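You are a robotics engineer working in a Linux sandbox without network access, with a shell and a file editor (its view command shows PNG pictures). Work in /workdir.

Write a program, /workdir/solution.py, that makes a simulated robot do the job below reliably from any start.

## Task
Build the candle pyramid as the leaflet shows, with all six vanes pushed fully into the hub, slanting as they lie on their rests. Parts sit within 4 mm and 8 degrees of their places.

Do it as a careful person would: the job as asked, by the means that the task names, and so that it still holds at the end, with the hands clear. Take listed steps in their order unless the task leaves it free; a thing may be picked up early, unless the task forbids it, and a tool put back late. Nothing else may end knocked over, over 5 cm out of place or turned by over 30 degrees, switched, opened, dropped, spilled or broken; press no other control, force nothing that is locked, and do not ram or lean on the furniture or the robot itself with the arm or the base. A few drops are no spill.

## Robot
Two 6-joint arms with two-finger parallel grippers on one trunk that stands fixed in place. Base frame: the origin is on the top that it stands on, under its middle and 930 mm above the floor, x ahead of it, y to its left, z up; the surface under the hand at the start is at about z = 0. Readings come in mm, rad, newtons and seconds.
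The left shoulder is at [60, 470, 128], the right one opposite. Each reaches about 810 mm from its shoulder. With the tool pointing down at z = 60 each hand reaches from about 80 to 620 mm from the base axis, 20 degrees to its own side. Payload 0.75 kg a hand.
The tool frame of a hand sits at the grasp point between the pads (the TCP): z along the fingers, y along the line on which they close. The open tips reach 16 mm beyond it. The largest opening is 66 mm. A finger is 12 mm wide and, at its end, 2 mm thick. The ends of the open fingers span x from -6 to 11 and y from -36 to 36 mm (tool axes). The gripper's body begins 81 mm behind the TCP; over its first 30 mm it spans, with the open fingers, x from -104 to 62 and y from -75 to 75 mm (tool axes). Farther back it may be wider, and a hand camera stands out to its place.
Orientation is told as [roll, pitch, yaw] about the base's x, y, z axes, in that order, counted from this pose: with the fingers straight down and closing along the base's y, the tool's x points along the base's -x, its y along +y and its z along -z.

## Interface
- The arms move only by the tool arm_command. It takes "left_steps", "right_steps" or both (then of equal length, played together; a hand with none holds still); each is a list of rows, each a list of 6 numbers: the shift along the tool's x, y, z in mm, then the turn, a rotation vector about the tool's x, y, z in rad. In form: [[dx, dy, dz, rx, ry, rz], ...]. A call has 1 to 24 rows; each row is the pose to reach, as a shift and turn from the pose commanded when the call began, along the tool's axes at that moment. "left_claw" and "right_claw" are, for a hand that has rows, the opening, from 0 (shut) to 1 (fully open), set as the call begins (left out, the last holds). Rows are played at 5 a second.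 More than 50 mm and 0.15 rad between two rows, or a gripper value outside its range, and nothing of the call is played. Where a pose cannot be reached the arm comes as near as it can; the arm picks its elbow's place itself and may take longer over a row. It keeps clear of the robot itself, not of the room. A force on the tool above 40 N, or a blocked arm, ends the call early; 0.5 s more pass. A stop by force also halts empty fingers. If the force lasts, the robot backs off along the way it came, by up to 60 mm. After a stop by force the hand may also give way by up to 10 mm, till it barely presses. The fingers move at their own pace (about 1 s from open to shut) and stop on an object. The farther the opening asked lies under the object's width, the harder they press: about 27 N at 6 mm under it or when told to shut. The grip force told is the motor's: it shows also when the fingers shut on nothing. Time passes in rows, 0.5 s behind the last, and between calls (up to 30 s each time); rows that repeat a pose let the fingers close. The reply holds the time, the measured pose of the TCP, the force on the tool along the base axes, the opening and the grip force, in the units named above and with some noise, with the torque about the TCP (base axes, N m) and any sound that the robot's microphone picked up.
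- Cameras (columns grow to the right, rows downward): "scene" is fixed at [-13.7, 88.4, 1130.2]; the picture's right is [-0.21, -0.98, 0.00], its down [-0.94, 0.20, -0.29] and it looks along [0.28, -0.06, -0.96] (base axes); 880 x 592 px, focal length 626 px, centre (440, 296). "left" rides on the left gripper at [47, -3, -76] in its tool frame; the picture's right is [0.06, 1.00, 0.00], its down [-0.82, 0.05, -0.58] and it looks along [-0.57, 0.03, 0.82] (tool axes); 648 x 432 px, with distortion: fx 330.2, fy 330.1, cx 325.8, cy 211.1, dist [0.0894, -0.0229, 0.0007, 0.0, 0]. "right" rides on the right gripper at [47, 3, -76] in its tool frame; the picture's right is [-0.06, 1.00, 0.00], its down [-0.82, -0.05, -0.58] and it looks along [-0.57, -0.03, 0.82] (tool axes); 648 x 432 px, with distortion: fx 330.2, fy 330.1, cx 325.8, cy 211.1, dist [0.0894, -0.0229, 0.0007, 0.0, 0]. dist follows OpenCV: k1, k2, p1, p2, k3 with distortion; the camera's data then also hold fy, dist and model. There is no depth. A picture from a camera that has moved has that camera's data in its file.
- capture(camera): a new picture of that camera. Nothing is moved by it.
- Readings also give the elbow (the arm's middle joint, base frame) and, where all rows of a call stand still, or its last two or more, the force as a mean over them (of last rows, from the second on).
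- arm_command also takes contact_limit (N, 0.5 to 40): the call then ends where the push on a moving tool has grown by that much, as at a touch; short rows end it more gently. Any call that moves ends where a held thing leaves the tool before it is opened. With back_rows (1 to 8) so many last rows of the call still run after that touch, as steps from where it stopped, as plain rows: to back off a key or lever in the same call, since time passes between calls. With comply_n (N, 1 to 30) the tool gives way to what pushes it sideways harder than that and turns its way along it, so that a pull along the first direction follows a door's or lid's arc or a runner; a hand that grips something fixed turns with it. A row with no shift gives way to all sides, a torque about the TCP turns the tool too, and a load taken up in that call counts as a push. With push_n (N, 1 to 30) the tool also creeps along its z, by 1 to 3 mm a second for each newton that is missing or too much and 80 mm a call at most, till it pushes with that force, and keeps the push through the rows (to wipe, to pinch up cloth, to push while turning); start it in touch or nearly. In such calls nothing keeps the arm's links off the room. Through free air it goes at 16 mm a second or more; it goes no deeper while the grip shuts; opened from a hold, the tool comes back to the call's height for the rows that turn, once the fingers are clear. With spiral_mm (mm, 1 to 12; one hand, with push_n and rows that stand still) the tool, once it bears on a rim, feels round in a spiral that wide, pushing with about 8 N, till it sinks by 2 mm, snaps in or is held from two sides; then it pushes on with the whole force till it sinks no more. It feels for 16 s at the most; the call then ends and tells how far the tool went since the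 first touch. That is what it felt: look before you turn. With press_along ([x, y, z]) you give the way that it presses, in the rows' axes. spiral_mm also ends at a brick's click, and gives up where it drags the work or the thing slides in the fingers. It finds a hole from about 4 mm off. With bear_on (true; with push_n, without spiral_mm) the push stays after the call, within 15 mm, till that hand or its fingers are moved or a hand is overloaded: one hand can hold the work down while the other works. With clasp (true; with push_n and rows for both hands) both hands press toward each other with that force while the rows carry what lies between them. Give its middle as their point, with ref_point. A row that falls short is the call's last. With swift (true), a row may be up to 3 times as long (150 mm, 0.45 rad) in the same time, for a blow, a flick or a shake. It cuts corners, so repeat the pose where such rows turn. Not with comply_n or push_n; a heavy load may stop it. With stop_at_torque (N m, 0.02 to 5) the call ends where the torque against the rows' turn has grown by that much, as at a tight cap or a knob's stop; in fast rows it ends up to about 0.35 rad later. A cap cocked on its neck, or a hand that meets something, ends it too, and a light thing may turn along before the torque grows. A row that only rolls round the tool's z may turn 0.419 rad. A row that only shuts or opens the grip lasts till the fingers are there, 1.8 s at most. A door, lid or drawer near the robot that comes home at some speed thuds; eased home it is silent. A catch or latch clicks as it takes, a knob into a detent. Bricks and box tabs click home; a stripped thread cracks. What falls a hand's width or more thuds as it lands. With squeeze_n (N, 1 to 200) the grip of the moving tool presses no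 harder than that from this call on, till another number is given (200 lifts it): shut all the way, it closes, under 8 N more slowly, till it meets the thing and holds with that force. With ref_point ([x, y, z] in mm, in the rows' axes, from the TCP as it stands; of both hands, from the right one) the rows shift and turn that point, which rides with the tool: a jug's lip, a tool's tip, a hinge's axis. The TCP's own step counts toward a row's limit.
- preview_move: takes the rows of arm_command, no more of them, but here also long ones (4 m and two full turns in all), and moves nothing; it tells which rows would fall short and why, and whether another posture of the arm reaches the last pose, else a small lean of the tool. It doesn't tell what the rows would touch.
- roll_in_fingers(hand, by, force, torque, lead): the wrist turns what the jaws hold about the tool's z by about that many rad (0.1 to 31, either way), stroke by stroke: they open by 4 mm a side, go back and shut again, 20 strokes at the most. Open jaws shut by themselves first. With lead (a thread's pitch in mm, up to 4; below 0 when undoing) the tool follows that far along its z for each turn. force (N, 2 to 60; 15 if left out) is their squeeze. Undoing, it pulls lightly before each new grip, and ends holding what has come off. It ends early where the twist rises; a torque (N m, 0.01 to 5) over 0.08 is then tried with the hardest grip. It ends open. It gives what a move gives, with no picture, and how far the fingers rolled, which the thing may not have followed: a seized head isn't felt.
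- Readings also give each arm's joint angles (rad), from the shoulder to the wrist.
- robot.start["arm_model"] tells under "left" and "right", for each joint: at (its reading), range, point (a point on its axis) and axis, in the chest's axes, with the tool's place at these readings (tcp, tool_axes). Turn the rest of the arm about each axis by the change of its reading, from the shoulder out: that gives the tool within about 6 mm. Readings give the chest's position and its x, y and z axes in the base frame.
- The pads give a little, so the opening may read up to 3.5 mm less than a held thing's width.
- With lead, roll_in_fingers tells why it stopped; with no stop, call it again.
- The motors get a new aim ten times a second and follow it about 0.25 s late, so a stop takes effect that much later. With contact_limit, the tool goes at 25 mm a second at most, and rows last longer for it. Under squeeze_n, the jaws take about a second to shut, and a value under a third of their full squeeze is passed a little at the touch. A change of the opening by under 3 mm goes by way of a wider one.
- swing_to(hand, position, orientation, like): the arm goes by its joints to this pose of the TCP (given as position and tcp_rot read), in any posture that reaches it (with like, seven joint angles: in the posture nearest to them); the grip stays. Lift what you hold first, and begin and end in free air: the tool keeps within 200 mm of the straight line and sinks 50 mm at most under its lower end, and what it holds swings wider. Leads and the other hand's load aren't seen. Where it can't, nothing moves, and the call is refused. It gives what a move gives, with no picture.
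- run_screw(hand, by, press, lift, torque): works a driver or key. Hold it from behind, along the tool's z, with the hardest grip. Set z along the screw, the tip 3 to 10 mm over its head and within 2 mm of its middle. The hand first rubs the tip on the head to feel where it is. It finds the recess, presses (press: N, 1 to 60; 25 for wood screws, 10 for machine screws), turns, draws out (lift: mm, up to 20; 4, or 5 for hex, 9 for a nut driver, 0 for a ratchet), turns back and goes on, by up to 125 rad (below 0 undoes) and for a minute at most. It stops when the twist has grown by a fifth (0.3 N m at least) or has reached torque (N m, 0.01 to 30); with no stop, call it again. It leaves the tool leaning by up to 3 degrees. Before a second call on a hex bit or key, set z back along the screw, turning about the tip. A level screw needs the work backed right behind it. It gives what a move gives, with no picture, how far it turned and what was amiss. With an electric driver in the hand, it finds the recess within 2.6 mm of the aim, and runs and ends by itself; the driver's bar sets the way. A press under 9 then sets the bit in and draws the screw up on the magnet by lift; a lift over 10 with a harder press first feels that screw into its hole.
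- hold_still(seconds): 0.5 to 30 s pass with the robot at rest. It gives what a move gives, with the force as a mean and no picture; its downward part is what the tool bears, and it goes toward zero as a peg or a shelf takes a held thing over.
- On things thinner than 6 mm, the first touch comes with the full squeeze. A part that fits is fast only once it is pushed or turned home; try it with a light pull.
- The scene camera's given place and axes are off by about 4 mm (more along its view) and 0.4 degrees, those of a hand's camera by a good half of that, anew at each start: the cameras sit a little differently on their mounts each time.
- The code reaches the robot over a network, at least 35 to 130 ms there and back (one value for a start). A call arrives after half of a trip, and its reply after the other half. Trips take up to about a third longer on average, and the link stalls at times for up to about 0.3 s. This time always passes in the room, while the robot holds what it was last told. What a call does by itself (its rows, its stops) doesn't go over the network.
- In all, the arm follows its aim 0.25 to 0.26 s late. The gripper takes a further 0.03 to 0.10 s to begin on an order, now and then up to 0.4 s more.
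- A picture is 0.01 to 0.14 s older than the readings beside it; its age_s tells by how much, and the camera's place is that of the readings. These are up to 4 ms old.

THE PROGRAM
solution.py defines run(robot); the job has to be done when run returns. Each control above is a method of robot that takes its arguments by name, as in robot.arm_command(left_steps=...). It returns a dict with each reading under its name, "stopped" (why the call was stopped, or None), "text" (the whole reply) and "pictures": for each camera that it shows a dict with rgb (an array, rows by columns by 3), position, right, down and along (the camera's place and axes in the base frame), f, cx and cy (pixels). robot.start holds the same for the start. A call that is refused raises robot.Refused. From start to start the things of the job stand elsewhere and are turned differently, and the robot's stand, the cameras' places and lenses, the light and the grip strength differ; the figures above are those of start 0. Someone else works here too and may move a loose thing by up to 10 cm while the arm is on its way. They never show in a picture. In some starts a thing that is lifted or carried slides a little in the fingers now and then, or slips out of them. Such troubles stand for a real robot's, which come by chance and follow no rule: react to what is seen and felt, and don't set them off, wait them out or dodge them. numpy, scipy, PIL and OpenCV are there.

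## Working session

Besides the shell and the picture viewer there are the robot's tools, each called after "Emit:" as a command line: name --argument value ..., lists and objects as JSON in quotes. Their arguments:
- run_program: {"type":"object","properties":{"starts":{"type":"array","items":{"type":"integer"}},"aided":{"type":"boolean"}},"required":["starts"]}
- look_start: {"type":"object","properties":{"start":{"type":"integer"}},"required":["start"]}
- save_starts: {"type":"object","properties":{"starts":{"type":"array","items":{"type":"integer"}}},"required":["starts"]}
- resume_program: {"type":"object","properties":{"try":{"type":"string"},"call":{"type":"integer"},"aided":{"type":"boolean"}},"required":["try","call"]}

Start 0 reads:
time: 0.0
left_position: [396.2, 468.8, 284.2]
left_tcp_rot: [0.002, 0.021, 0.0]
left_wrist_force: [-0.7, 0.4, 0.0]
left_moment: [0.01, -0.05, -0.01]
left_gripper_width: 65.8
left_gripper_force: 0.0
left_joint angles: [0.005, -0.047, 0.0, 1.44, -0.002, 1.772, 0.003]
left_elbow: [103.9, 468.7, 431.2]
right_position: [342.8, -418.7, 290.7]
right_tcp_rot: [-0.003, 0.017, 0.0]
right_wrist_force: [-0.2, 0.1, -0.1]
right_moment: [0.0, -0.04, 0.0]
right_gripper_width: 66.0
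right_gripper_force: 0.1
right_joint angles: [0.18, -0.208, 0.0, 1.588, 0.0, 1.778, 0.18]
right_elbow: [54.6, -470.5, 434.3]
chest position: [0.1, -0.1, 127.9]
chest axes: [[1.0, -0.0004, 0.0], [0.0004, 1.0, 0.0], [0.0, 0.0, 1.0]]
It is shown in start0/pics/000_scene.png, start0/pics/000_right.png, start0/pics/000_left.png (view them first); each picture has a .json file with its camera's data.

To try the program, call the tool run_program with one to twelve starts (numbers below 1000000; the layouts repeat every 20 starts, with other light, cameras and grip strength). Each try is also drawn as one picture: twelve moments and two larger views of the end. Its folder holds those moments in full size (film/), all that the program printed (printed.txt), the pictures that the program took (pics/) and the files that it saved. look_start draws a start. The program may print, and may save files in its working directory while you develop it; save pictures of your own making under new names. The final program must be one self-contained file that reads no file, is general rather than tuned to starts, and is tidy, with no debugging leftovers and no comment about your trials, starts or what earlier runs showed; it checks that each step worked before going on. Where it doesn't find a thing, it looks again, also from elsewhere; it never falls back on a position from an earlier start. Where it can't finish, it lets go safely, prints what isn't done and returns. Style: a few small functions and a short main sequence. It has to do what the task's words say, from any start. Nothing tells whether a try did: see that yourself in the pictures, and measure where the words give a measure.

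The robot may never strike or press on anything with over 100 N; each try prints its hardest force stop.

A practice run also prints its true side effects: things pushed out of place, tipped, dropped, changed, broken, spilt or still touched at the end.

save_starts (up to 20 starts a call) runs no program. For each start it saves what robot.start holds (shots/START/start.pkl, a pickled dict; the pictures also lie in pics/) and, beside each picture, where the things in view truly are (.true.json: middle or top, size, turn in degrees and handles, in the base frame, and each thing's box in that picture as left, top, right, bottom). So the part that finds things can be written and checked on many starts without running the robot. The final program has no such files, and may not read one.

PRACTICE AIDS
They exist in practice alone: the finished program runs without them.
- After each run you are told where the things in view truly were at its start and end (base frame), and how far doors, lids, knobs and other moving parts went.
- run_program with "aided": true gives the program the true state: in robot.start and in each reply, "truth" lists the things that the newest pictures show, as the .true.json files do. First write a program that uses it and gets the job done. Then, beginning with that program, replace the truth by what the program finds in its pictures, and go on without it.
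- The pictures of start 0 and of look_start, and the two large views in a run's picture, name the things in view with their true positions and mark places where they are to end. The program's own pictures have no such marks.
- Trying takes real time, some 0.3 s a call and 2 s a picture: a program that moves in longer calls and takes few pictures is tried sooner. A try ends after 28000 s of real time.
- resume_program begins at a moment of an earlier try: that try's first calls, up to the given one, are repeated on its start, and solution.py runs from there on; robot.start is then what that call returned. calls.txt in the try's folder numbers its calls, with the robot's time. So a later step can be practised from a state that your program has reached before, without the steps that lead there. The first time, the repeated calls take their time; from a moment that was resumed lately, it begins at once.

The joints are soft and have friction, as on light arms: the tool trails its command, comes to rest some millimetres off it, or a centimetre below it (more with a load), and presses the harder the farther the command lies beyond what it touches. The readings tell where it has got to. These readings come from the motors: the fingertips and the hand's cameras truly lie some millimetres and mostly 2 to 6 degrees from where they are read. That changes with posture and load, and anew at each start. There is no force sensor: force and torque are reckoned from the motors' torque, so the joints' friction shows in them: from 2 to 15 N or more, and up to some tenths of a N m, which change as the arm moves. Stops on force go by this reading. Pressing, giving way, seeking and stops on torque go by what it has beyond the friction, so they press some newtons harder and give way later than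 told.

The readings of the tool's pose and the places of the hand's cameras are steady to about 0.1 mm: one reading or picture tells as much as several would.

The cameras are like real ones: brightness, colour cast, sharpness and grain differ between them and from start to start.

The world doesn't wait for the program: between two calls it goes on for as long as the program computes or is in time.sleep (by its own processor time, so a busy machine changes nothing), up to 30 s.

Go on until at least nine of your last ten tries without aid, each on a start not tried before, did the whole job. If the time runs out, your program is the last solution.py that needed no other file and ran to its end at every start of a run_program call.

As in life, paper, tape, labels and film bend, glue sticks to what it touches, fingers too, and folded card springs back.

```bash
cd /workdir; ls -laR . | head -50; for f in start0/pics/*.json; do echo $f; cat $f; echo; done; nproc; free -g; python3 -c "import cv2, scipy, numpy; print(cv2.__version__, scipy.__version__, numpy.__version__)"; pip list 2>/dev/null
```

```text
.:
total 16
drwxr-xr-x  4 agent agent 4096 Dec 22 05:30 .
drwxr-xr-x 22 root  root  4096 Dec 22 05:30 ..
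drwxr-xr-x  2 agent agent 4096 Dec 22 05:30 pics
drwxr-xr-x  3 agent agent 4096 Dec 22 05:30 start0

./pics:
total 8
drwxr-xr-x 2 agent agent 4096 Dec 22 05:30 .
drwxr-xr-x 4 agent agent 4096 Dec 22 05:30 ..

./start0:
total 12
drwxr-xr-x 3 agent agent 4096 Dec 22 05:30 .
drwxr-xr-x 4 agent agent 4096 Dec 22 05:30 ..
drwxr-xr-x 2 agent agent 4096 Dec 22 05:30 pics

./start0/pics:
total 1432
drwxr-xr-x 2 agent agent   4096 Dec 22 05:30 .
drwxr-xr-x 3 agent agent   4096 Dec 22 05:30 ..
-rw-r--r-- 1 agent agent    270 Jan  1  1970 000_left.json
-rw-r--r-- 1 agent agent 306709 Jan  1  1970 000_left.png
-rw-r--r-- 1 agent agent    273 Jan  1  1970 000_right.json
-rw-r--r-- 1 agent agent 355755 Jan  1  1970 000_right.png
-rw-r--r-- 1 agent agent    193 Jan  1  1970 000_scene.json
-rw-r--r-- 1 agent agent 780576 Jan  1  1970 000_scene.png
start0/pics/000_left.json
{"position": [350.9, 465.9, 361.5], "right": [-0.0598, 0.9983, 0.0031], "down": [0.8289, 0.0479, 0.5574], "along": [0.5563, 0.0359, -0.8302], "f": 330.2, "cx": 325.8, "cy": 211.1, "fy": 330.1, "dist": [0.0894, -0.0229, 0.0007, 0.0, 0], "model": "radial", "age_s": 0.062}
start0/pics/000_right.json
{"position": [297.1, -416.3, 367.3], "right": [0.0592, 0.9982, -0.0048], "down": [0.8273, -0.0464, 0.5599], "along": [0.5586, -0.0371, -0.8286], "f": 330.2, "cx": 325.8, "cy": 211.1, "fy": 330.1, "dist": [0.0894, -0.0229, 0.0007, 0.0, 0], "model": "radial", "age_s": 0.063}
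start0/pics/000_scene.json
{"position": [-13.7, 88.4, 1130.2], "right": [-0.211, -0.9775, 0.0], "down": [-0.9357, 0.202, -0.2892], "along": [0.2827, -0.061, -0.9573], "f": 625.5, "cx": 440.0, "cy": 296.0, "age_s": 0.093}
2
               total        used        free      shared  buff/cache   available
Mem:               3           0           3           0           0           3
Swap:              0           0           0
4.12.0 1.16.1 2.3.5
```

View /workdir/start0/pics/000_scene.png

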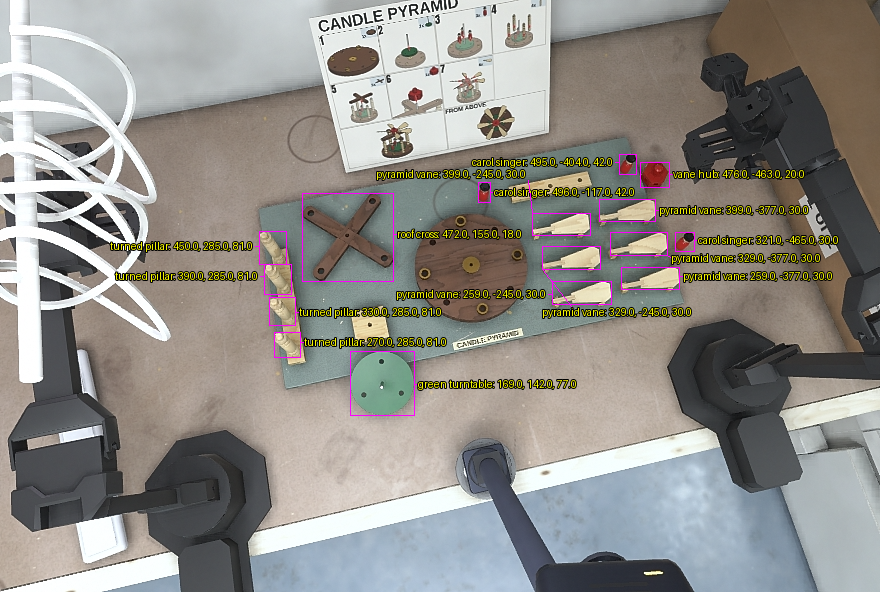

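View /workdir/start0/pics/000_right.png

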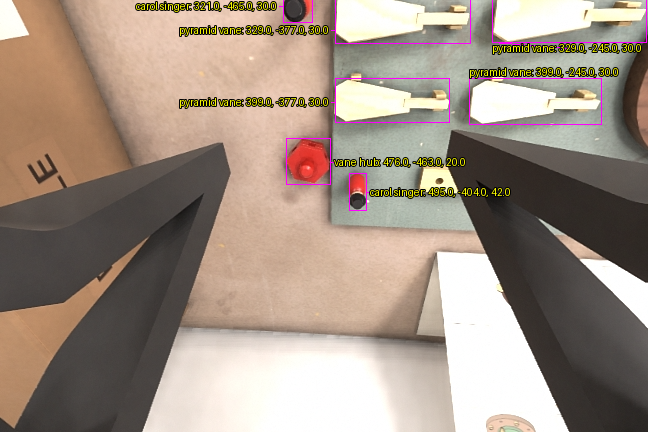

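View /workdir/start0/pics/000_left.png

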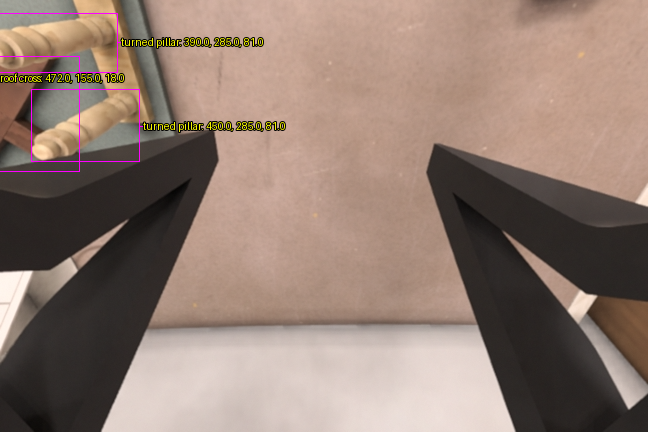

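Emit:
save_starts --starts '[0,1,2,3,4,5,6,7,8,9,10,11,12,13,14,15,16,17,18,19]'

```text
shots/0: start.pkl, pics/000_scene.true.json, pics/000_right.true.json, pics/000_left.true.json
shots/1: start.pkl, pics/000_scene.true.json, pics/000_right.true.json, pics/000_left.true.json
shots/2: start.pkl, pics/000_scene.true.json, pics/000_right.true.json, pics/000_left.true.json
shots/3: start.pkl, pics/000_scene.true.json, pics/000_right.true.json, pics/000_left.true.json
shots/4: start.pkl, pics/000_scene.true.json, pics/000_right.true.json, pics/000_left.true.json
shots/5: start.pkl, pics/000_scene.true.json, pics/000_right.true.json, pics/000_left.true.json
shots/6: start.pkl, pics/000_scene.true.json, pics/000_right.true.json, pics/000_left.true.json
shots/7: start.pkl, pics/000_scene.true.json, pics/000_right.true.json, pics/000_left.true.json
shots/8: start.pkl, pics/000_scene.true.json, pics/000_right.true.json, pics/000_left.true.json
shots/9: start.pkl, pics/000_scene.true.json, pics/000_right.true.json, pics/000_left.true.json
shots/10: start.pkl, pics/000_scene.true.json, pics/000_right.true.json, pics/000_left.true.json
shots/11: start.pkl, pics/000_scene.true.json, pics/000_right.true.json, pics/000_left.true.json
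shots/12: start.pkl, pics/000_scene.true.json, pics/000_right.true.json, pics/000_left.true.json
shots/13: start.pkl, pics/000_scene.true.json, pics/000_right.true.json, pics/000_left.true.json
shots/14: start.pkl, pics/000_scene.true.json, pics/000_right.true.json, pics/000_left.true.json
shots/15: start.pkl, pics/000_scene.true.json, pics/000_right.true.json, pics/000_left.true.json
shots/16: start.pkl, pics/000_scene.true.json, pics/000_right.true.json, pics/000_left.true.json
shots/17: start.pkl, pics/000_scene.true.json, pics/000_right.true.json, pics/000_left.true.json
shots/18: start.pkl, pics/000_scene.true.json, pics/000_right.true.json, pics/000_left.true.json
shots/19: start.pkl, pics/000_scene.true.json, pics/000_right.true.json, pics/000_left.true.json
```

```bash
cd /workdir; python3 -c "
from PIL import Image
im=Image.open('start0/pics/000_scene.png').crop((290,0,570,190)).resize((1400,950),Image.LANCZOS); im.save('/tmp/leaf.png')"
```

```text
(no output)
```

View /tmp/leaf.png

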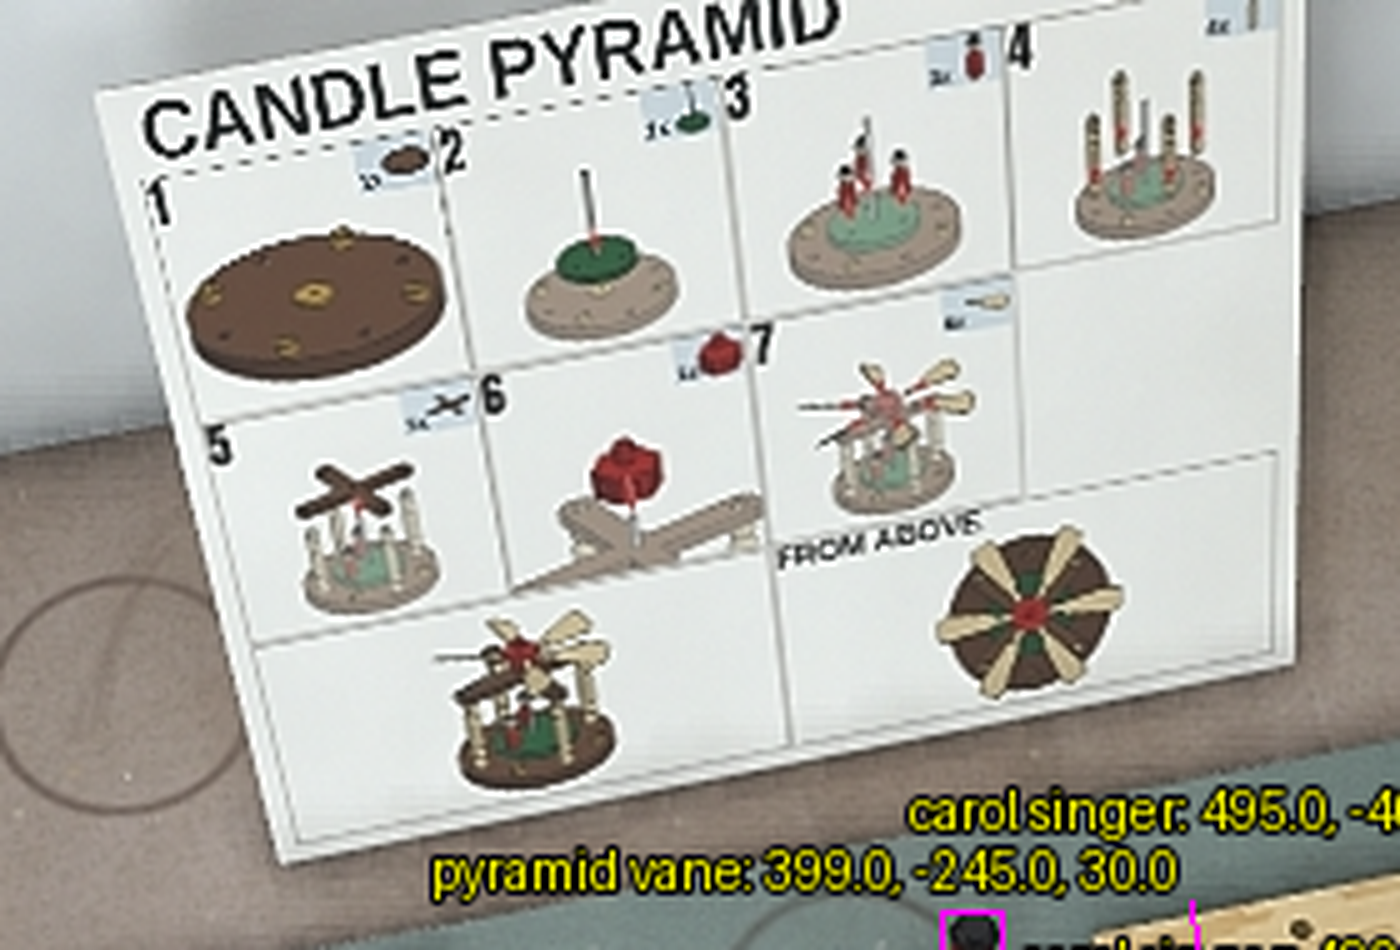

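```bash
cd /workdir; ls shots/0 shots/0/pics; cat shots/0/pics/000_scene.true.json; echo; python3 -c "
import pickle
s=pickle.load(open('shots/0/start.pkl','rb'))
for k,v in s.items():
    if k=='pictures':
        for c,p in v.items(): print(c,{a:(b if a!='rgb' else b.shape) for a,b in p.items()})
    else: print(k,':',v)
"
```

```text
shots/0:
pics
start.pkl

shots/0/pics:
000_left.json
000_left.png
000_left.true.json
000_right.json
000_right.png
000_right.true.json
000_scene.json
000_scene.png
000_scene.true.json
{"time_s": 0.0, "things": [{"name": "green turntable", "centre": [169.0, 142.0, 77.0], "size": [112.0, 112.0, 157.0], "yaw": 110.0, "tilt": 13, "foot_top_z": [-14.0, 169.0], "box": [350, 351, 414, 415]}, {"name": "carol singer", "centre": [496.0, -117.0, 42.0], "size": [20.0, 20.0, 60.0], "yaw": -167.0, "tilt": 0, "foot_top_z": [12.0, 72.0], "box": [478, 182, 490, 202]}, {"name": "carol singer", "centre": [321.0, -465.0, 30.0], "size": [20.0, 20.0, 60.0], "yaw": -101.0, "tilt": 0, "foot_top_z": [0.0, 60.0], "box": [675, 232, 694, 251]}, {"name": "carol singer", "centre": [495.0, -404.0, 42.0], "size": [20.0, 20.0, 60.0], "yaw": -89.0, "tilt": 0, "foot_top_z": [12.0, 72.0], "box": [619, 154, 636, 174]}, {"name": "turned pillar", "centre": [270.0, 285.0, 81.0], "size": [20.0, 20.0, 132.0], "yaw": -90.0, "tilt": 0, "foot_top_z": [15.0, 147.0], "box": [274, 332, 300, 357]}, {"name": "turned pillar", "centre": [330.0, 285.0, 81.0], "size": [20.0, 20.0, 132.0], "yaw": -90.0, "tilt": 0, "foot_top_z": [15.0, 147.0], "box": [269, 297, 295, 325]}, {"name": "turned pillar", "centre": [390.0, 285.0, 81.0], "size": [20.0, 20.0, 132.0], "yaw": -90.0, "tilt": 0, "foot_top_z": [15.0, 147.0], "box": [264, 264, 291, 294]}, {"name": "turned pillar", "centre": [450.0, 285.0, 81.0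], "size": [20.0, 20.0, 132.0], "yaw": -90.0, "tilt": 0, "foot_top_z": [15.0, 147.0], "box": [259, 231, 286, 264]}, {"name": "roof cross", "centre": [472.0, 155.0, 18.0], "size": [200.0, 200.0, 12.0], "yaw": -45.0, "tilt": 0, "foot_top_z": [12.0, 24.0], "box": [302, 193, 393, 281]}, {"name": "vane hub", "centre": [476.0, -463.0, 20.0], "size": [44.0, 51.0, 40.0], "yaw": -11.0, "tilt": 0, "foot_top_z": [0.0, 40.0], "box": [640, 162, 669, 187]}, {"name": "pyramid vane", "centre": [259.0, -245.0, 30.0], "size": [110.0, 36.0, 23.0], "yaw": -91.0, "tilt": 0, "foot_top_z": [18.0, 41.0], "box": [552, 281, 611, 304]}, {"name": "pyramid vane", "centre": [259.0, -377.0, 30.0], "size": [110.0, 36.0, 23.0], "yaw": -91.0, "tilt": 0, "foot_top_z": [18.0, 41.0], "box": [621, 267, 679, 289]}, {"name": "pyramid vane", "centre": [329.0, -245.0, 30.0], "size": [110.0, 36.0, 23.0], "yaw": -91.0, "tilt": 0, "foot_top_z": [18.0, 41.0], "box": [542, 246, 600, 269]}, {"name": "pyramid vane", "centre": [329.0, -377.0, 30.0], "size": [110.0, 36.0, 23.0], "yaw": -91.0, "tilt": 0, "foot_top_z": [18.0, 41.0], "box": [610, 232, 667, 255]}, {"name": "pyramid vane", "centre": [399.0, -245.0, 30.0], "size": [110.0, 36.0, 23.0], "yaw": -91.0, "tilt": 0, "foot_top_z": [18.0, 41.0], "box": [532, 213, 590, 235]}, {"name": "pyramid vane", "centre": [399.0, -377.0, 30.0], "size": [110.0, 36.0, 23.0], "yaw": -91.0, "tilt": 0, "foot_top_z": [18.0, 41.0], "box": [599, 199, 655, 221]}]}
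stopped : None
text : time: 0.0
left_position: [396.2, 468.8, 284.2]
left_tcp_rot: [0.002, 0.021, 0.0]
left_wrist_force: [-0.7, 0.4, 0.0]
left_moment: [0.01, -0.05, -0.01]
left_gripper_width: 65.8
left_gripper_force: 0.0
left_joint angles: [0.005, -0.047, 0.0, 1.44, -0.002, 1.772, 0.003]
left_elbow: [103.9, 468.7, 431.2]
right_position: [342.8, -418.7, 290.7]
right_tcp_rot: [-0.003, 0.017, 0.0]
right_wrist_force: [-0.2, 0.1, -0.1]
right_moment: [0.0, -0.04, 0.0]
right_gripper_width: 66.0
right_gripper_force: 0.1
right_joint angles: [0.18, -0.208, 0.0, 1.588, 0.0, 1.778, 0.18]
right_elbow: [54.6, -470.5, 434.3]
chest position: [0.1, -0.1, 127.9]
chest axes: [[1.0, -0.0004, 0.0], [0.0004, 1.0, 0.0], [0.0, 0.0, 1.0]]
time : 0.0
left_position : [396.2, 468.8, 284.2]
left_tcp_rot : [0.002, 0.021, 0.0]
left_wrist_force : [-0.7, 0.4, 0.0]
left_moment : [0.01, -0.05, -0.01]
left_gripper_width : 65.8
left_gripper_force : 0.0
left_joint angles : [0.005, -0.047, 0.0, 1.44, -0.002, 1.772, 0.003]
left_elbow : [103.9, 468.7, 431.2]
right_position : [342.8, -418.7, 290.7]
right_tcp_rot : [-0.003, 0.017, 0.0]
right_wrist_force : [-0.2, 0.1, -0.1]
right_moment : [0.0, -0.04, 0.0]
right_gripper_width : 66.0
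right_gripper_force : 0.1
right_joint angles : [0.18, -0.208, 0.0, 1.588, 0.0, 1.778, 0.18]
right_elbow : [54.6, -470.5, 434.3]
chest position : [0.1, -0.1, 127.9]
chest axes : [[1.0, -0.0004, 0.0], [0.0004, 1.0, 0.0], [0.0, 0.0, 1.0]]
scene {'position': array([ -13.7,   88.4, 1130.2]), 'right': array([-0.211 , -0.9775,  0.    ]), 'down': array([-0.9357,  0.202 , -0.2892]), 'along': array([ 0.2827, -0.061 , -0.9573]), 'f': 625.5, 'cx': 440.0, 'cy': 296.0, 'age_s': 0.093, 'rgb': (592, 880, 3)}
right {'position': array([ 297.1, -416.3,  367.3]), 'right': array([ 0.0592,  0.9982, -0.0048]), 'down': array([ 0.8273, -0.0464,  0.5599]), 'along': array([ 0.5586, -0.0371, -0.8286]), 'f': 330.2, 'cx': 325.8, 'cy': 211.1, 'fy': 330.1, 'dist': array([ 0.0894, -0.0229,  0.0007,  0.    ,  0.    ]), 'model': 'radial', 'age_s': 0.063, 'rgb': (432, 648, 3)}
left {'position': array([350.9, 465.9, 361.5]), 'right': array([-0.0598,  0.9983,  0.0031]), 'down': array([0.8289, 0.0479, 0.5574]), 'along': array([ 0.5563,  0.0359, -0.8302]), 'f': 330.2, 'cx': 325.8, 'cy': 211.1, 'fy': 330.1, 'dist': array([ 0.0894, -0.0229,  0.0007,  0.    ,  0.    ]), 'model': 'radial', 'age_s': 0.062, 'rgb': (432, 648, 3)}
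arm_model : {'left': {'at': [0.00489, -0.048, 0.0, 1.43955, -0.00209, 1.77116, 0.00332], 'range': [[-3.05433, 3.05433], [-1.81514, 1.22173], [0.0, 0.0], [0.03491, 3.10669], [-3.05433, 3.05433], [-1.8326, 2.19911], [-3.05433, 3.05433]], 'point': [[60.0, 470.0, -48.0], [60.0, 470.0, 0.0], [60.0, 470.0, 0.0], [105.1, 469.8, 302.5], [301.9, 468.8, 338.2], [400.3, 468.3, 356.0], [398.1, 468.6, 251.3]], 'axis': [[0.0, 0.0, -1.0], [0.0049, 1.0, 0.0], [0.0, 0.0, 0.0], [0.0049, 1.0, 0.0], [-0.984, 0.0048, -0.1782], [0.0045, 1.0, 0.0021], [0.0212, -0.0022, 0.9998]], 'slides': [False, False, False, False, False, False, False], 'tcp': [396.1, 468.8, 156.3], 'tool_axes': [[-0.9998, 0.0003, 0.0204], [0.0004, 1.0, 0.0022], [-0.0204, 0.0022, -0.9998]]}, 'right': {'at': [0.18029, -0.207, 0.0, 1.58842, -0.00017, 1.77849, 0.17925], 'range': [[-3.05433, 3.05433], [-1.81514, 1.22173], [0.0, 0.0], [0.03491, 3.10669], [-3.05433, 3.05433], [-1.8326, 2.19911], [-3.05433, 3.05433]], 'point': [[60.0, -470.0, -48.0], [60.0, -470.0, 0.0], [60.0, -470.0, 0.0], [56.7, -470.6, 305.9], [249.9, -435.4, 343.5], [346.5, -417.8, 362.3], [344.6, -418.1, 257.6]], 'axis': [[0.0, 0.0, 1.0], [-0.1793, 0.9838, 0.0], [0.0, 0.0, 0.0], [-0.1793, 0.9838, 0.0], [0.9662, 0.1761, 0.1882], [-0.1792, 0.9838, -0.0001], [-0.0181, -0.0034, -0.9998]], 'slides': [False, False, False, False, False, False, False], 'tcp': [343.0, -418.5, 162.6], 'tool_axes': [[-0.9999, -0.0001, 0.0173], [-0.0002, 1.0, -0.0034], [-0.0173, -0.0034, -0.9998]]}}
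```

```bash
cd /workdir; python3 -c "
import json
for s in range(20):
    t=json.load(open(f'shots/{s}/pics/000_scene.true.json'))['things']
    c=json.load(open(f'shots/{s}/pics/000_scene.json'))
    print('== start',s,c['position'],c['f'])
    d={}
    for x in t: d.setdefault(x['name'],[]).append('(%d,%d,%d y%d t%d)'%(*x['centre'],x['yaw'],x['tilt']))
    for k,v in d.items(): print('  ',k,' '.join(v))
"
python3 -c "
from PIL import Image
for g in range(5):
    W=Image.new('RGB',(1760,1184))
    for i in range(4):
        W.paste(Image.open(f'/workdir/shots/{g*4+i}/pics/000_scene.png'),((i%2)*880,(i//2)*592))
    W.save(f'/tmp/m{g}.png')
"
```

```text
== start 0 [-13.7, 88.4, 1130.2] 625.5
   green turntable (169,142,77 y110 t13)
   carol singer (496,-117,42 y-167 t0) (321,-465,30 y-101 t0) (495,-404,42 y-89 t0)
   turned pillar (270,285,81 y-90 t0) (330,285,81 y-90 t0) (390,285,81 y-90 t0) (450,285,81 y-90 t0)
   roof cross (472,155,18 y-45 t0)
   vane hub (476,-463,20 y-11 t0)
   pyramid vane (259,-245,30 y-91 t0) (259,-377,30 y-91 t0) (329,-245,30 y-91 t0) (329,-377,30 y-91 t0) (399,-245,30 y-91 t0) (399,-377,30 y-91 t0)
== start 1 [-24.8, -338.4, 1102.9] 745.2
   green turntable (132,232,84 y13 t26)
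   carol singer (404,-155,42 y-1 t0) (398,-212,42 y38 t0) (399,-354,42 y-170 t0)
   turned pillar (220,335,81 y-90 t0) (280,335,81 y-90 t0) (340,335,81 y-90 t0) (400,335,81 y-90 t0)
   roof cross (422,205,18 y-45 t0)
   vane hub (443,-413,20 y38 t0)
   pyramid vane (209,-195,30 y-91 t0) (209,-327,30 y-91 t0) (279,-195,30 y-91 t0) (279,-327,30 y-91 t0) (349,-195,30 y-91 t0) (349,-327,30 y-91 t0)
== start 2 [-47.4, -87.8, 1161.7] 556.4
   green turntable (119,195,79 y88 t0)
   carol singer (447,-384,10 y-170 t90) (163,-229,42 y7 t0) (407,-155,42 y147 t0)
   turned pillar (220,385,81 y-90 t0) (280,385,81 y-90 t0) (340,385,81 y-90 t0) (400,385,81 y-90 t0)
   roof cross (422,255,18 y-45 t0)
   vane hub (125,-308,20 y-45 t0)
   pyramid vane (209,-145,30 y-91 t0) (209,-277,30 y-91 t0) (279,-145,30 y-91 t0) (279,-277,30 y-91 t0) (349,-145,30 y-91 t0) (349,-277,30 y-91 t0)
== start 3 [-27.5, -129.3, 1160.8] 799.2
   green turntable (115,219,79 y13 t0)
   carol singer (146,86,30 y136 t0) (386,-128,22 y86 t90) (444,-58,42 y84 t0)
   turned pillar (220,385,81 y-90 t0) (280,385,81 y-90 t0) (340,385,81 y-90 t0) (400,385,81 y-90 t0)
   roof cross (422,255,18 y-45 t0)
   vane hub (447,-366,20 y15 t0)
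   pyramid vane (209,-145,30 y-91 t0) (209,-277,30 y-91 t0) (279,-145,30 y-91 t0) (279,-277,30 y-91 t0) (349,-145,30 y-90 t0) (349,-277,30 y-91 t0)
== start 4 [30.7, 276.3, 1115.9] 567.3
   green turntable (144,244,84 y168 t26)
   carol singer (132,-100,30 y87 t0) (310,-385,30 y-52 t0) (444,-58,42 y-96 t0)
   turned pillar (220,385,81 y-90 t0) (280,385,81 y-90 t0) (340,385,81 y-90 t0) (400,385,81 y-90 t0)
   roof cross (422,255,18 y-45 t0)
   vane hub (442,-345,29 y123 t27)
   pyramid vane (209,-145,30 y-91 t0) (209,-277,30 y-91 t0) (279,-145,30 y-91 t0) (279,-277,30 y-91 t0) (349,-145,30 y-91 t0) (349,-277,30 y-91 t0)
== start 5 [60.6, 248.6, 1153.3] 591.1
   green turntable (111,144,77 y3 t13)
   carol singer (337,-364,30 y-115 t0) (401,-191,42 y87 t0) (445,-292,42 y88 t0)
   turned pillar (220,385,81 y-90 t0) (280,385,81 y-90 t0) (340,385,81 y-90 t0) (400,385,81 y-90 t0)
   roof cross (422,255,18 y-45 t0)
   vane hub (431,-375,20 y75 t0)
   pyramid vane (209,-145,30 y-91 t0) (209,-277,30 y-91 t0) (279,-145,30 y-91 t0) (279,-277,30 y-91 t0) (349,-145,30 y-91 t0) (349,-277,30 y-91 t0)
== start 6 [-169.8, 546.9, 875.1] 792.0
   green turntable (146,93,77 y134 t13)
   carol singer (501,28,42 y123 t0) (457,-153,42 y80 t0) (229,-78,42 y-88 t0)
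   turned pillar (270,335,81 y-90 t0) (330,335,81 y-90 t0) (390,335,81 y-90 t0) (450,335,81 y-90 t0)
   roof cross (472,205,18 y-45 t0)
   vane hub (468,-361,32 y30 t0)
   pyramid vane (259,-195,30 y-91 t0) (259,-327,30 y-91 t0) (329,-195,30 y-91 t0) (329,-327,30 y-91 t0) (399,-195,30 y-91 t0) (399,-327,30 y-91 t0)
== start 7 [170.0, 71.7, 1136.0] 553.9
   green turntable (290,145,94 y-90 t0)
   carol singer (454,-225,42 y60 t0) (546,-248,22 y-90 t90) (465,-291,42 y-139 t0)
   turned pillar (270,285,81 y-90 t0) (330,285,81 y-90 t0) (390,285,81 y-90 t0) (450,285,81 y-90 t0)
   roof cross (472,155,18 y-45 t0)
   vane hub (493,-476,20 y-100 t0)
   pyramid vane (259,-245,30 y-91 t0) (259,-377,30 y-91 t0) (329,-245,30 y-91 t0) (329,-377,30 y-91 t0) (399,-245,30 y-91 t0) (399,-377,30 y-91 t0)
== start 8 [-87.1, -217.9, 1094.5] 731.7
   green turntable (136,279,77 y134 t13)
   carol singer (414,-161,42 y109 t0) (115,-278,10 y92 t90) (383,-212,22 y90 t90)
   turned pillar (220,385,81 y-90 t0) (280,385,81 y-90 t0) (340,385,81 y-90 t0) (400,385,81 y-90 t0)
   roof cross (422,255,18 y-45 t0)
   vane hub (454,-351,27 y-165 t21)
   pyramid vane (209,-145,30 y-91 t0) (209,-277,30 y-91 t0) (279,-145,30 y-91 t0) (279,-277,30 y-91 t0) (349,-145,30 y-91 t0) (349,-277,30 y-91 t0)
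== start 9 [86.4, 171.4, 1131.7] 594.3
   green turntable (196,208,79 y-111 t0)
   carol singer (505,-24,42 y-140 t0) (213,-272,42 y-26 t0) (490,-260,45 y-90 t0)
   turned pillar (270,335,81 y-90 t0) (330,335,81 y-90 t0) (390,335,81 y-90 t0) (450,335,81 y-90 t0)
   roof cross (472,205,18 y-45 t0)
   vane hub (189,-356,26 y59 t18)
   pyramid vane (259,-195,30 y-91 t0) (259,-327,30 y-91 t0) (329,-195,30 y-91 t0) (329,-327,30 y-91 t0) (399,-195,30 y-91 t0) (399,-327,30 y-91 t0)
== start 10 [78.7, -137.4, 1159.0] 555.9
   green turntable (204,236,84 y-90 t25)
   carol singer (160,-168,30 y-38 t0) (492,-427,10 y0 t90) (164,-377,10 y92 t90)
   turned pillar (270,335,81 y-90 t0) (330,335,81 y-90 t0) (390,335,81 y-90 t0) (450,335,81 y-90 t0)
   roof cross (472,205,18 y-45 t0)
   vane hub (490,-335,32 y-90 t0)
   pyramid vane (259,-195,30 y-91 t0) (259,-327,30 y-91 t0) (329,-195,30 y-91 t0) (329,-327,30 y-91 t0) (399,-195,30 y-91 t0) (399,-327,30 y-91 t0)
== start 11 [-143.9, -44.1, 1107.1] 637.6
   green turntable (145,249,84 y124 t26)
   carol singer (440,-90,45 y-90 t0) (452,-43,42 y15 t0)
   turned pillar (220,385,81 y-90 t0) (280,385,81 y-90 t0) (340,385,81 y-90 t0) (400,385,81 y-90 t0)
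   roof cross (422,255,18 y-45 t0)
   vane hub (127,-323,20 y-170 t0)
   pyramid vane (209,-145,30 y-91 t0) (209,-277,30 y-91 t0) (279,-145,30 y-91 t0) (279,-277,30 y-91 t0) (349,-145,30 y-91 t0) (349,-277,30 y-91 t0)
   pyramid base (310,40,27 y-90 t0)
== start 12 [-424.1, 691.2, 450.7] 813.3
   green turntable (136,250,77 y-83 t13)
   carol singer (415,-93,42 y-173 t0) (452,18,42 y-122 t0) (444,-307,42 y-6 t0)
   turned pillar (220,385,81 y-90 t0) (280,385,81 y-90 t0) (340,385,81 y-90 t0) (400,385,81 y-90 t0)
   roof cross (422,255,18 y-45 t0)
   vane hub (445,-374,20 y167 t0)
   pyramid vane (209,-145,30 y-91 t0) (209,-277,30 y-91 t0) (279,-145,30 y-91 t0) (279,-277,30 y-91 t0) (349,-145,30 y-91 t0) (349,-277,30 y-91 t0)
== start 13 [-94.3, -45.9, 1130.6] 708.9
   green turntable (156,221,77 y116 t13)
   carol singer (508,15,42 y16 t0) (506,-433,10 y5 t90) (220,-99,42 y98 t0)
   turned pillar (270,335,81 y-90 t0) (330,335,81 y-90 t0) (390,335,81 y-90 t0) (450,335,81 y-90 t0)
   roof cross (472,205,18 y-45 t0)
   vane hub (490,-335,32 y-90 t0)
   pyramid vane (259,-195,30 y-91 t0) (259,-327,30 y-91 t0) (329,-195,30 y-91 t0) (329,-327,30 y-91 t0) (399,-195,30 y-91 t0) (399,-327,30 y-91 t0)
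== start 14 [-143.5, -170.7, 1102.2] 813.3
   green turntable (141,178,84 y95 t26)
   carol singer (496,-239,22 y-90 t90) (142,-201,30 y10 t0) (496,-292,22 y90 t90)
   turned pillar (220,285,81 y-90 t0) (280,285,81 y-90 t0) (340,285,81 y-90 t0) (400,285,81 y-90 t0)
   roof cross (422,155,18 y-45 t0)
   vane hub (421,-468,20 y41 t0)
   pyramid vane (209,-245,30 y-91 t0) (209,-377,30 y-91 t0) (279,-245,30 y-91 t0) (279,-377,30 y-91 t0) (349,-245,30 y-91 t0) (349,-377,30 y-91 t0)
== start 15 [-122.5, -261.7, 1131.9] 640.7
   green turntable (131,141,79 y-7 t0)
   carol singer (496,-288,22 y-90 t90) (168,-85,42 y52 t0) (116,-282,30 y30 t0)
   turned pillar (220,285,81 y-90 t0) (280,285,81 y-90 t0) (340,285,81 y-90 t0) (400,285,81 y-90 t0)
   roof cross (422,155,18 y-45 t0)
   vane hub (266,-478,20 y-170 t0)
   pyramid vane (209,-245,30 y-91 t0) (209,-377,30 y-91 t0) (279,-245,30 y-91 t0) (279,-377,30 y-91 t0) (349,-245,30 y-91 t0) (349,-377,30 y-91 t0)
== start 16 [-287.7, 648.6, 768.3] 813.3
   green turntable (121,88,79 y-8 t0)
   carol singer (400,-253,42 y32 t0) (399,-172,42 y118 t0) (229,-364,30 y-30 t0)
   turned pillar (220,385,81 y-90 t0) (280,385,81 y-90 t0) (340,385,81 y-90 t0) (400,385,81 y-90 t0)
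   roof cross (422,255,18 y-45 t0)
   vane hub (385,-384,20 y160 t0)
   pyramid vane (209,-145,30 y-91 t0) (209,-277,30 y-91 t0) (279,-145,30 y-91 t0) (279,-277,30 y-91 t0) (349,-145,30 y-91 t0) (349,-277,30 y-91 t0)
== start 17 [-54.2, -145.0, 1143.3] 604.9
   green turntable (240,245,94 y-90 t0)
   carol singer (442,-8,42 y-49 t0) (260,-384,30 y-173 t0) (402,-212,42 y157 t0)
   turned pillar (220,385,81 y-90 t0) (280,385,81 y-90 t0) (340,385,81 y-90 t0) (400,385,81 y-90 t0)
   roof cross (422,255,18 y-45 t0)
   vane hub (133,-205,20 y-20 t0)
   pyramid vane (209,-145,30 y-91 t0) (209,-277,30 y-91 t0) (279,-145,30 y-91 t0) (279,-277,30 y-91 t0) (349,-145,30 y-91 t0) (349,-277,30 y-91 t0)
== start 18 [109.9, 80.0, 1152.4] 520.1
   green turntable (180,207,84 y-82 t25)
   carol singer (187,-94,30 y-14 t0) (457,-255,42 y-120 t0) (430,-470,30 y21 t0)
   turned pillar (270,285,81 y-90 t0) (330,285,81 y-90 t0) (390,285,81 y-90 t0) (450,285,81 y-90 t0)
   roof cross (472,155,18 y-45 t0)
   vane hub (261,-477,20 y-93 t0)
   pyramid vane (259,-245,30 y-91 t0) (259,-377,30 y-91 t0) (329,-245,30 y-91 t0) (329,-377,30 y-91 t0) (399,-245,30 y-91 t0) (399,-377,30 y-91 t0)
== start 19 [-69.1, -253.3, 1110.2] 689.6
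   green turntable (132,205,84 y42 t26)
   carol singer (111,48,10 y94 t90) (416,-306,42 y-13 t0) (316,-418,30 y-140 t0)
   turned pillar (220,335,81 y-90 t0) (280,335,81 y-90 t0) (340,335,81 y-90 t0) (400,335,81 y-90 t0)
   roof cross (422,205,18 y-45 t0)
   vane hub (452,-421,20 y-43 t0)
   pyramid vane (209,-195,30 y-91 t0) (209,-327,30 y-91 t0) (279,-195,30 y-91 t0) (279,-327,30 y-91 t0) (349,-195,30 y-91 t0) (349,-327,30 y-91 t0)
```

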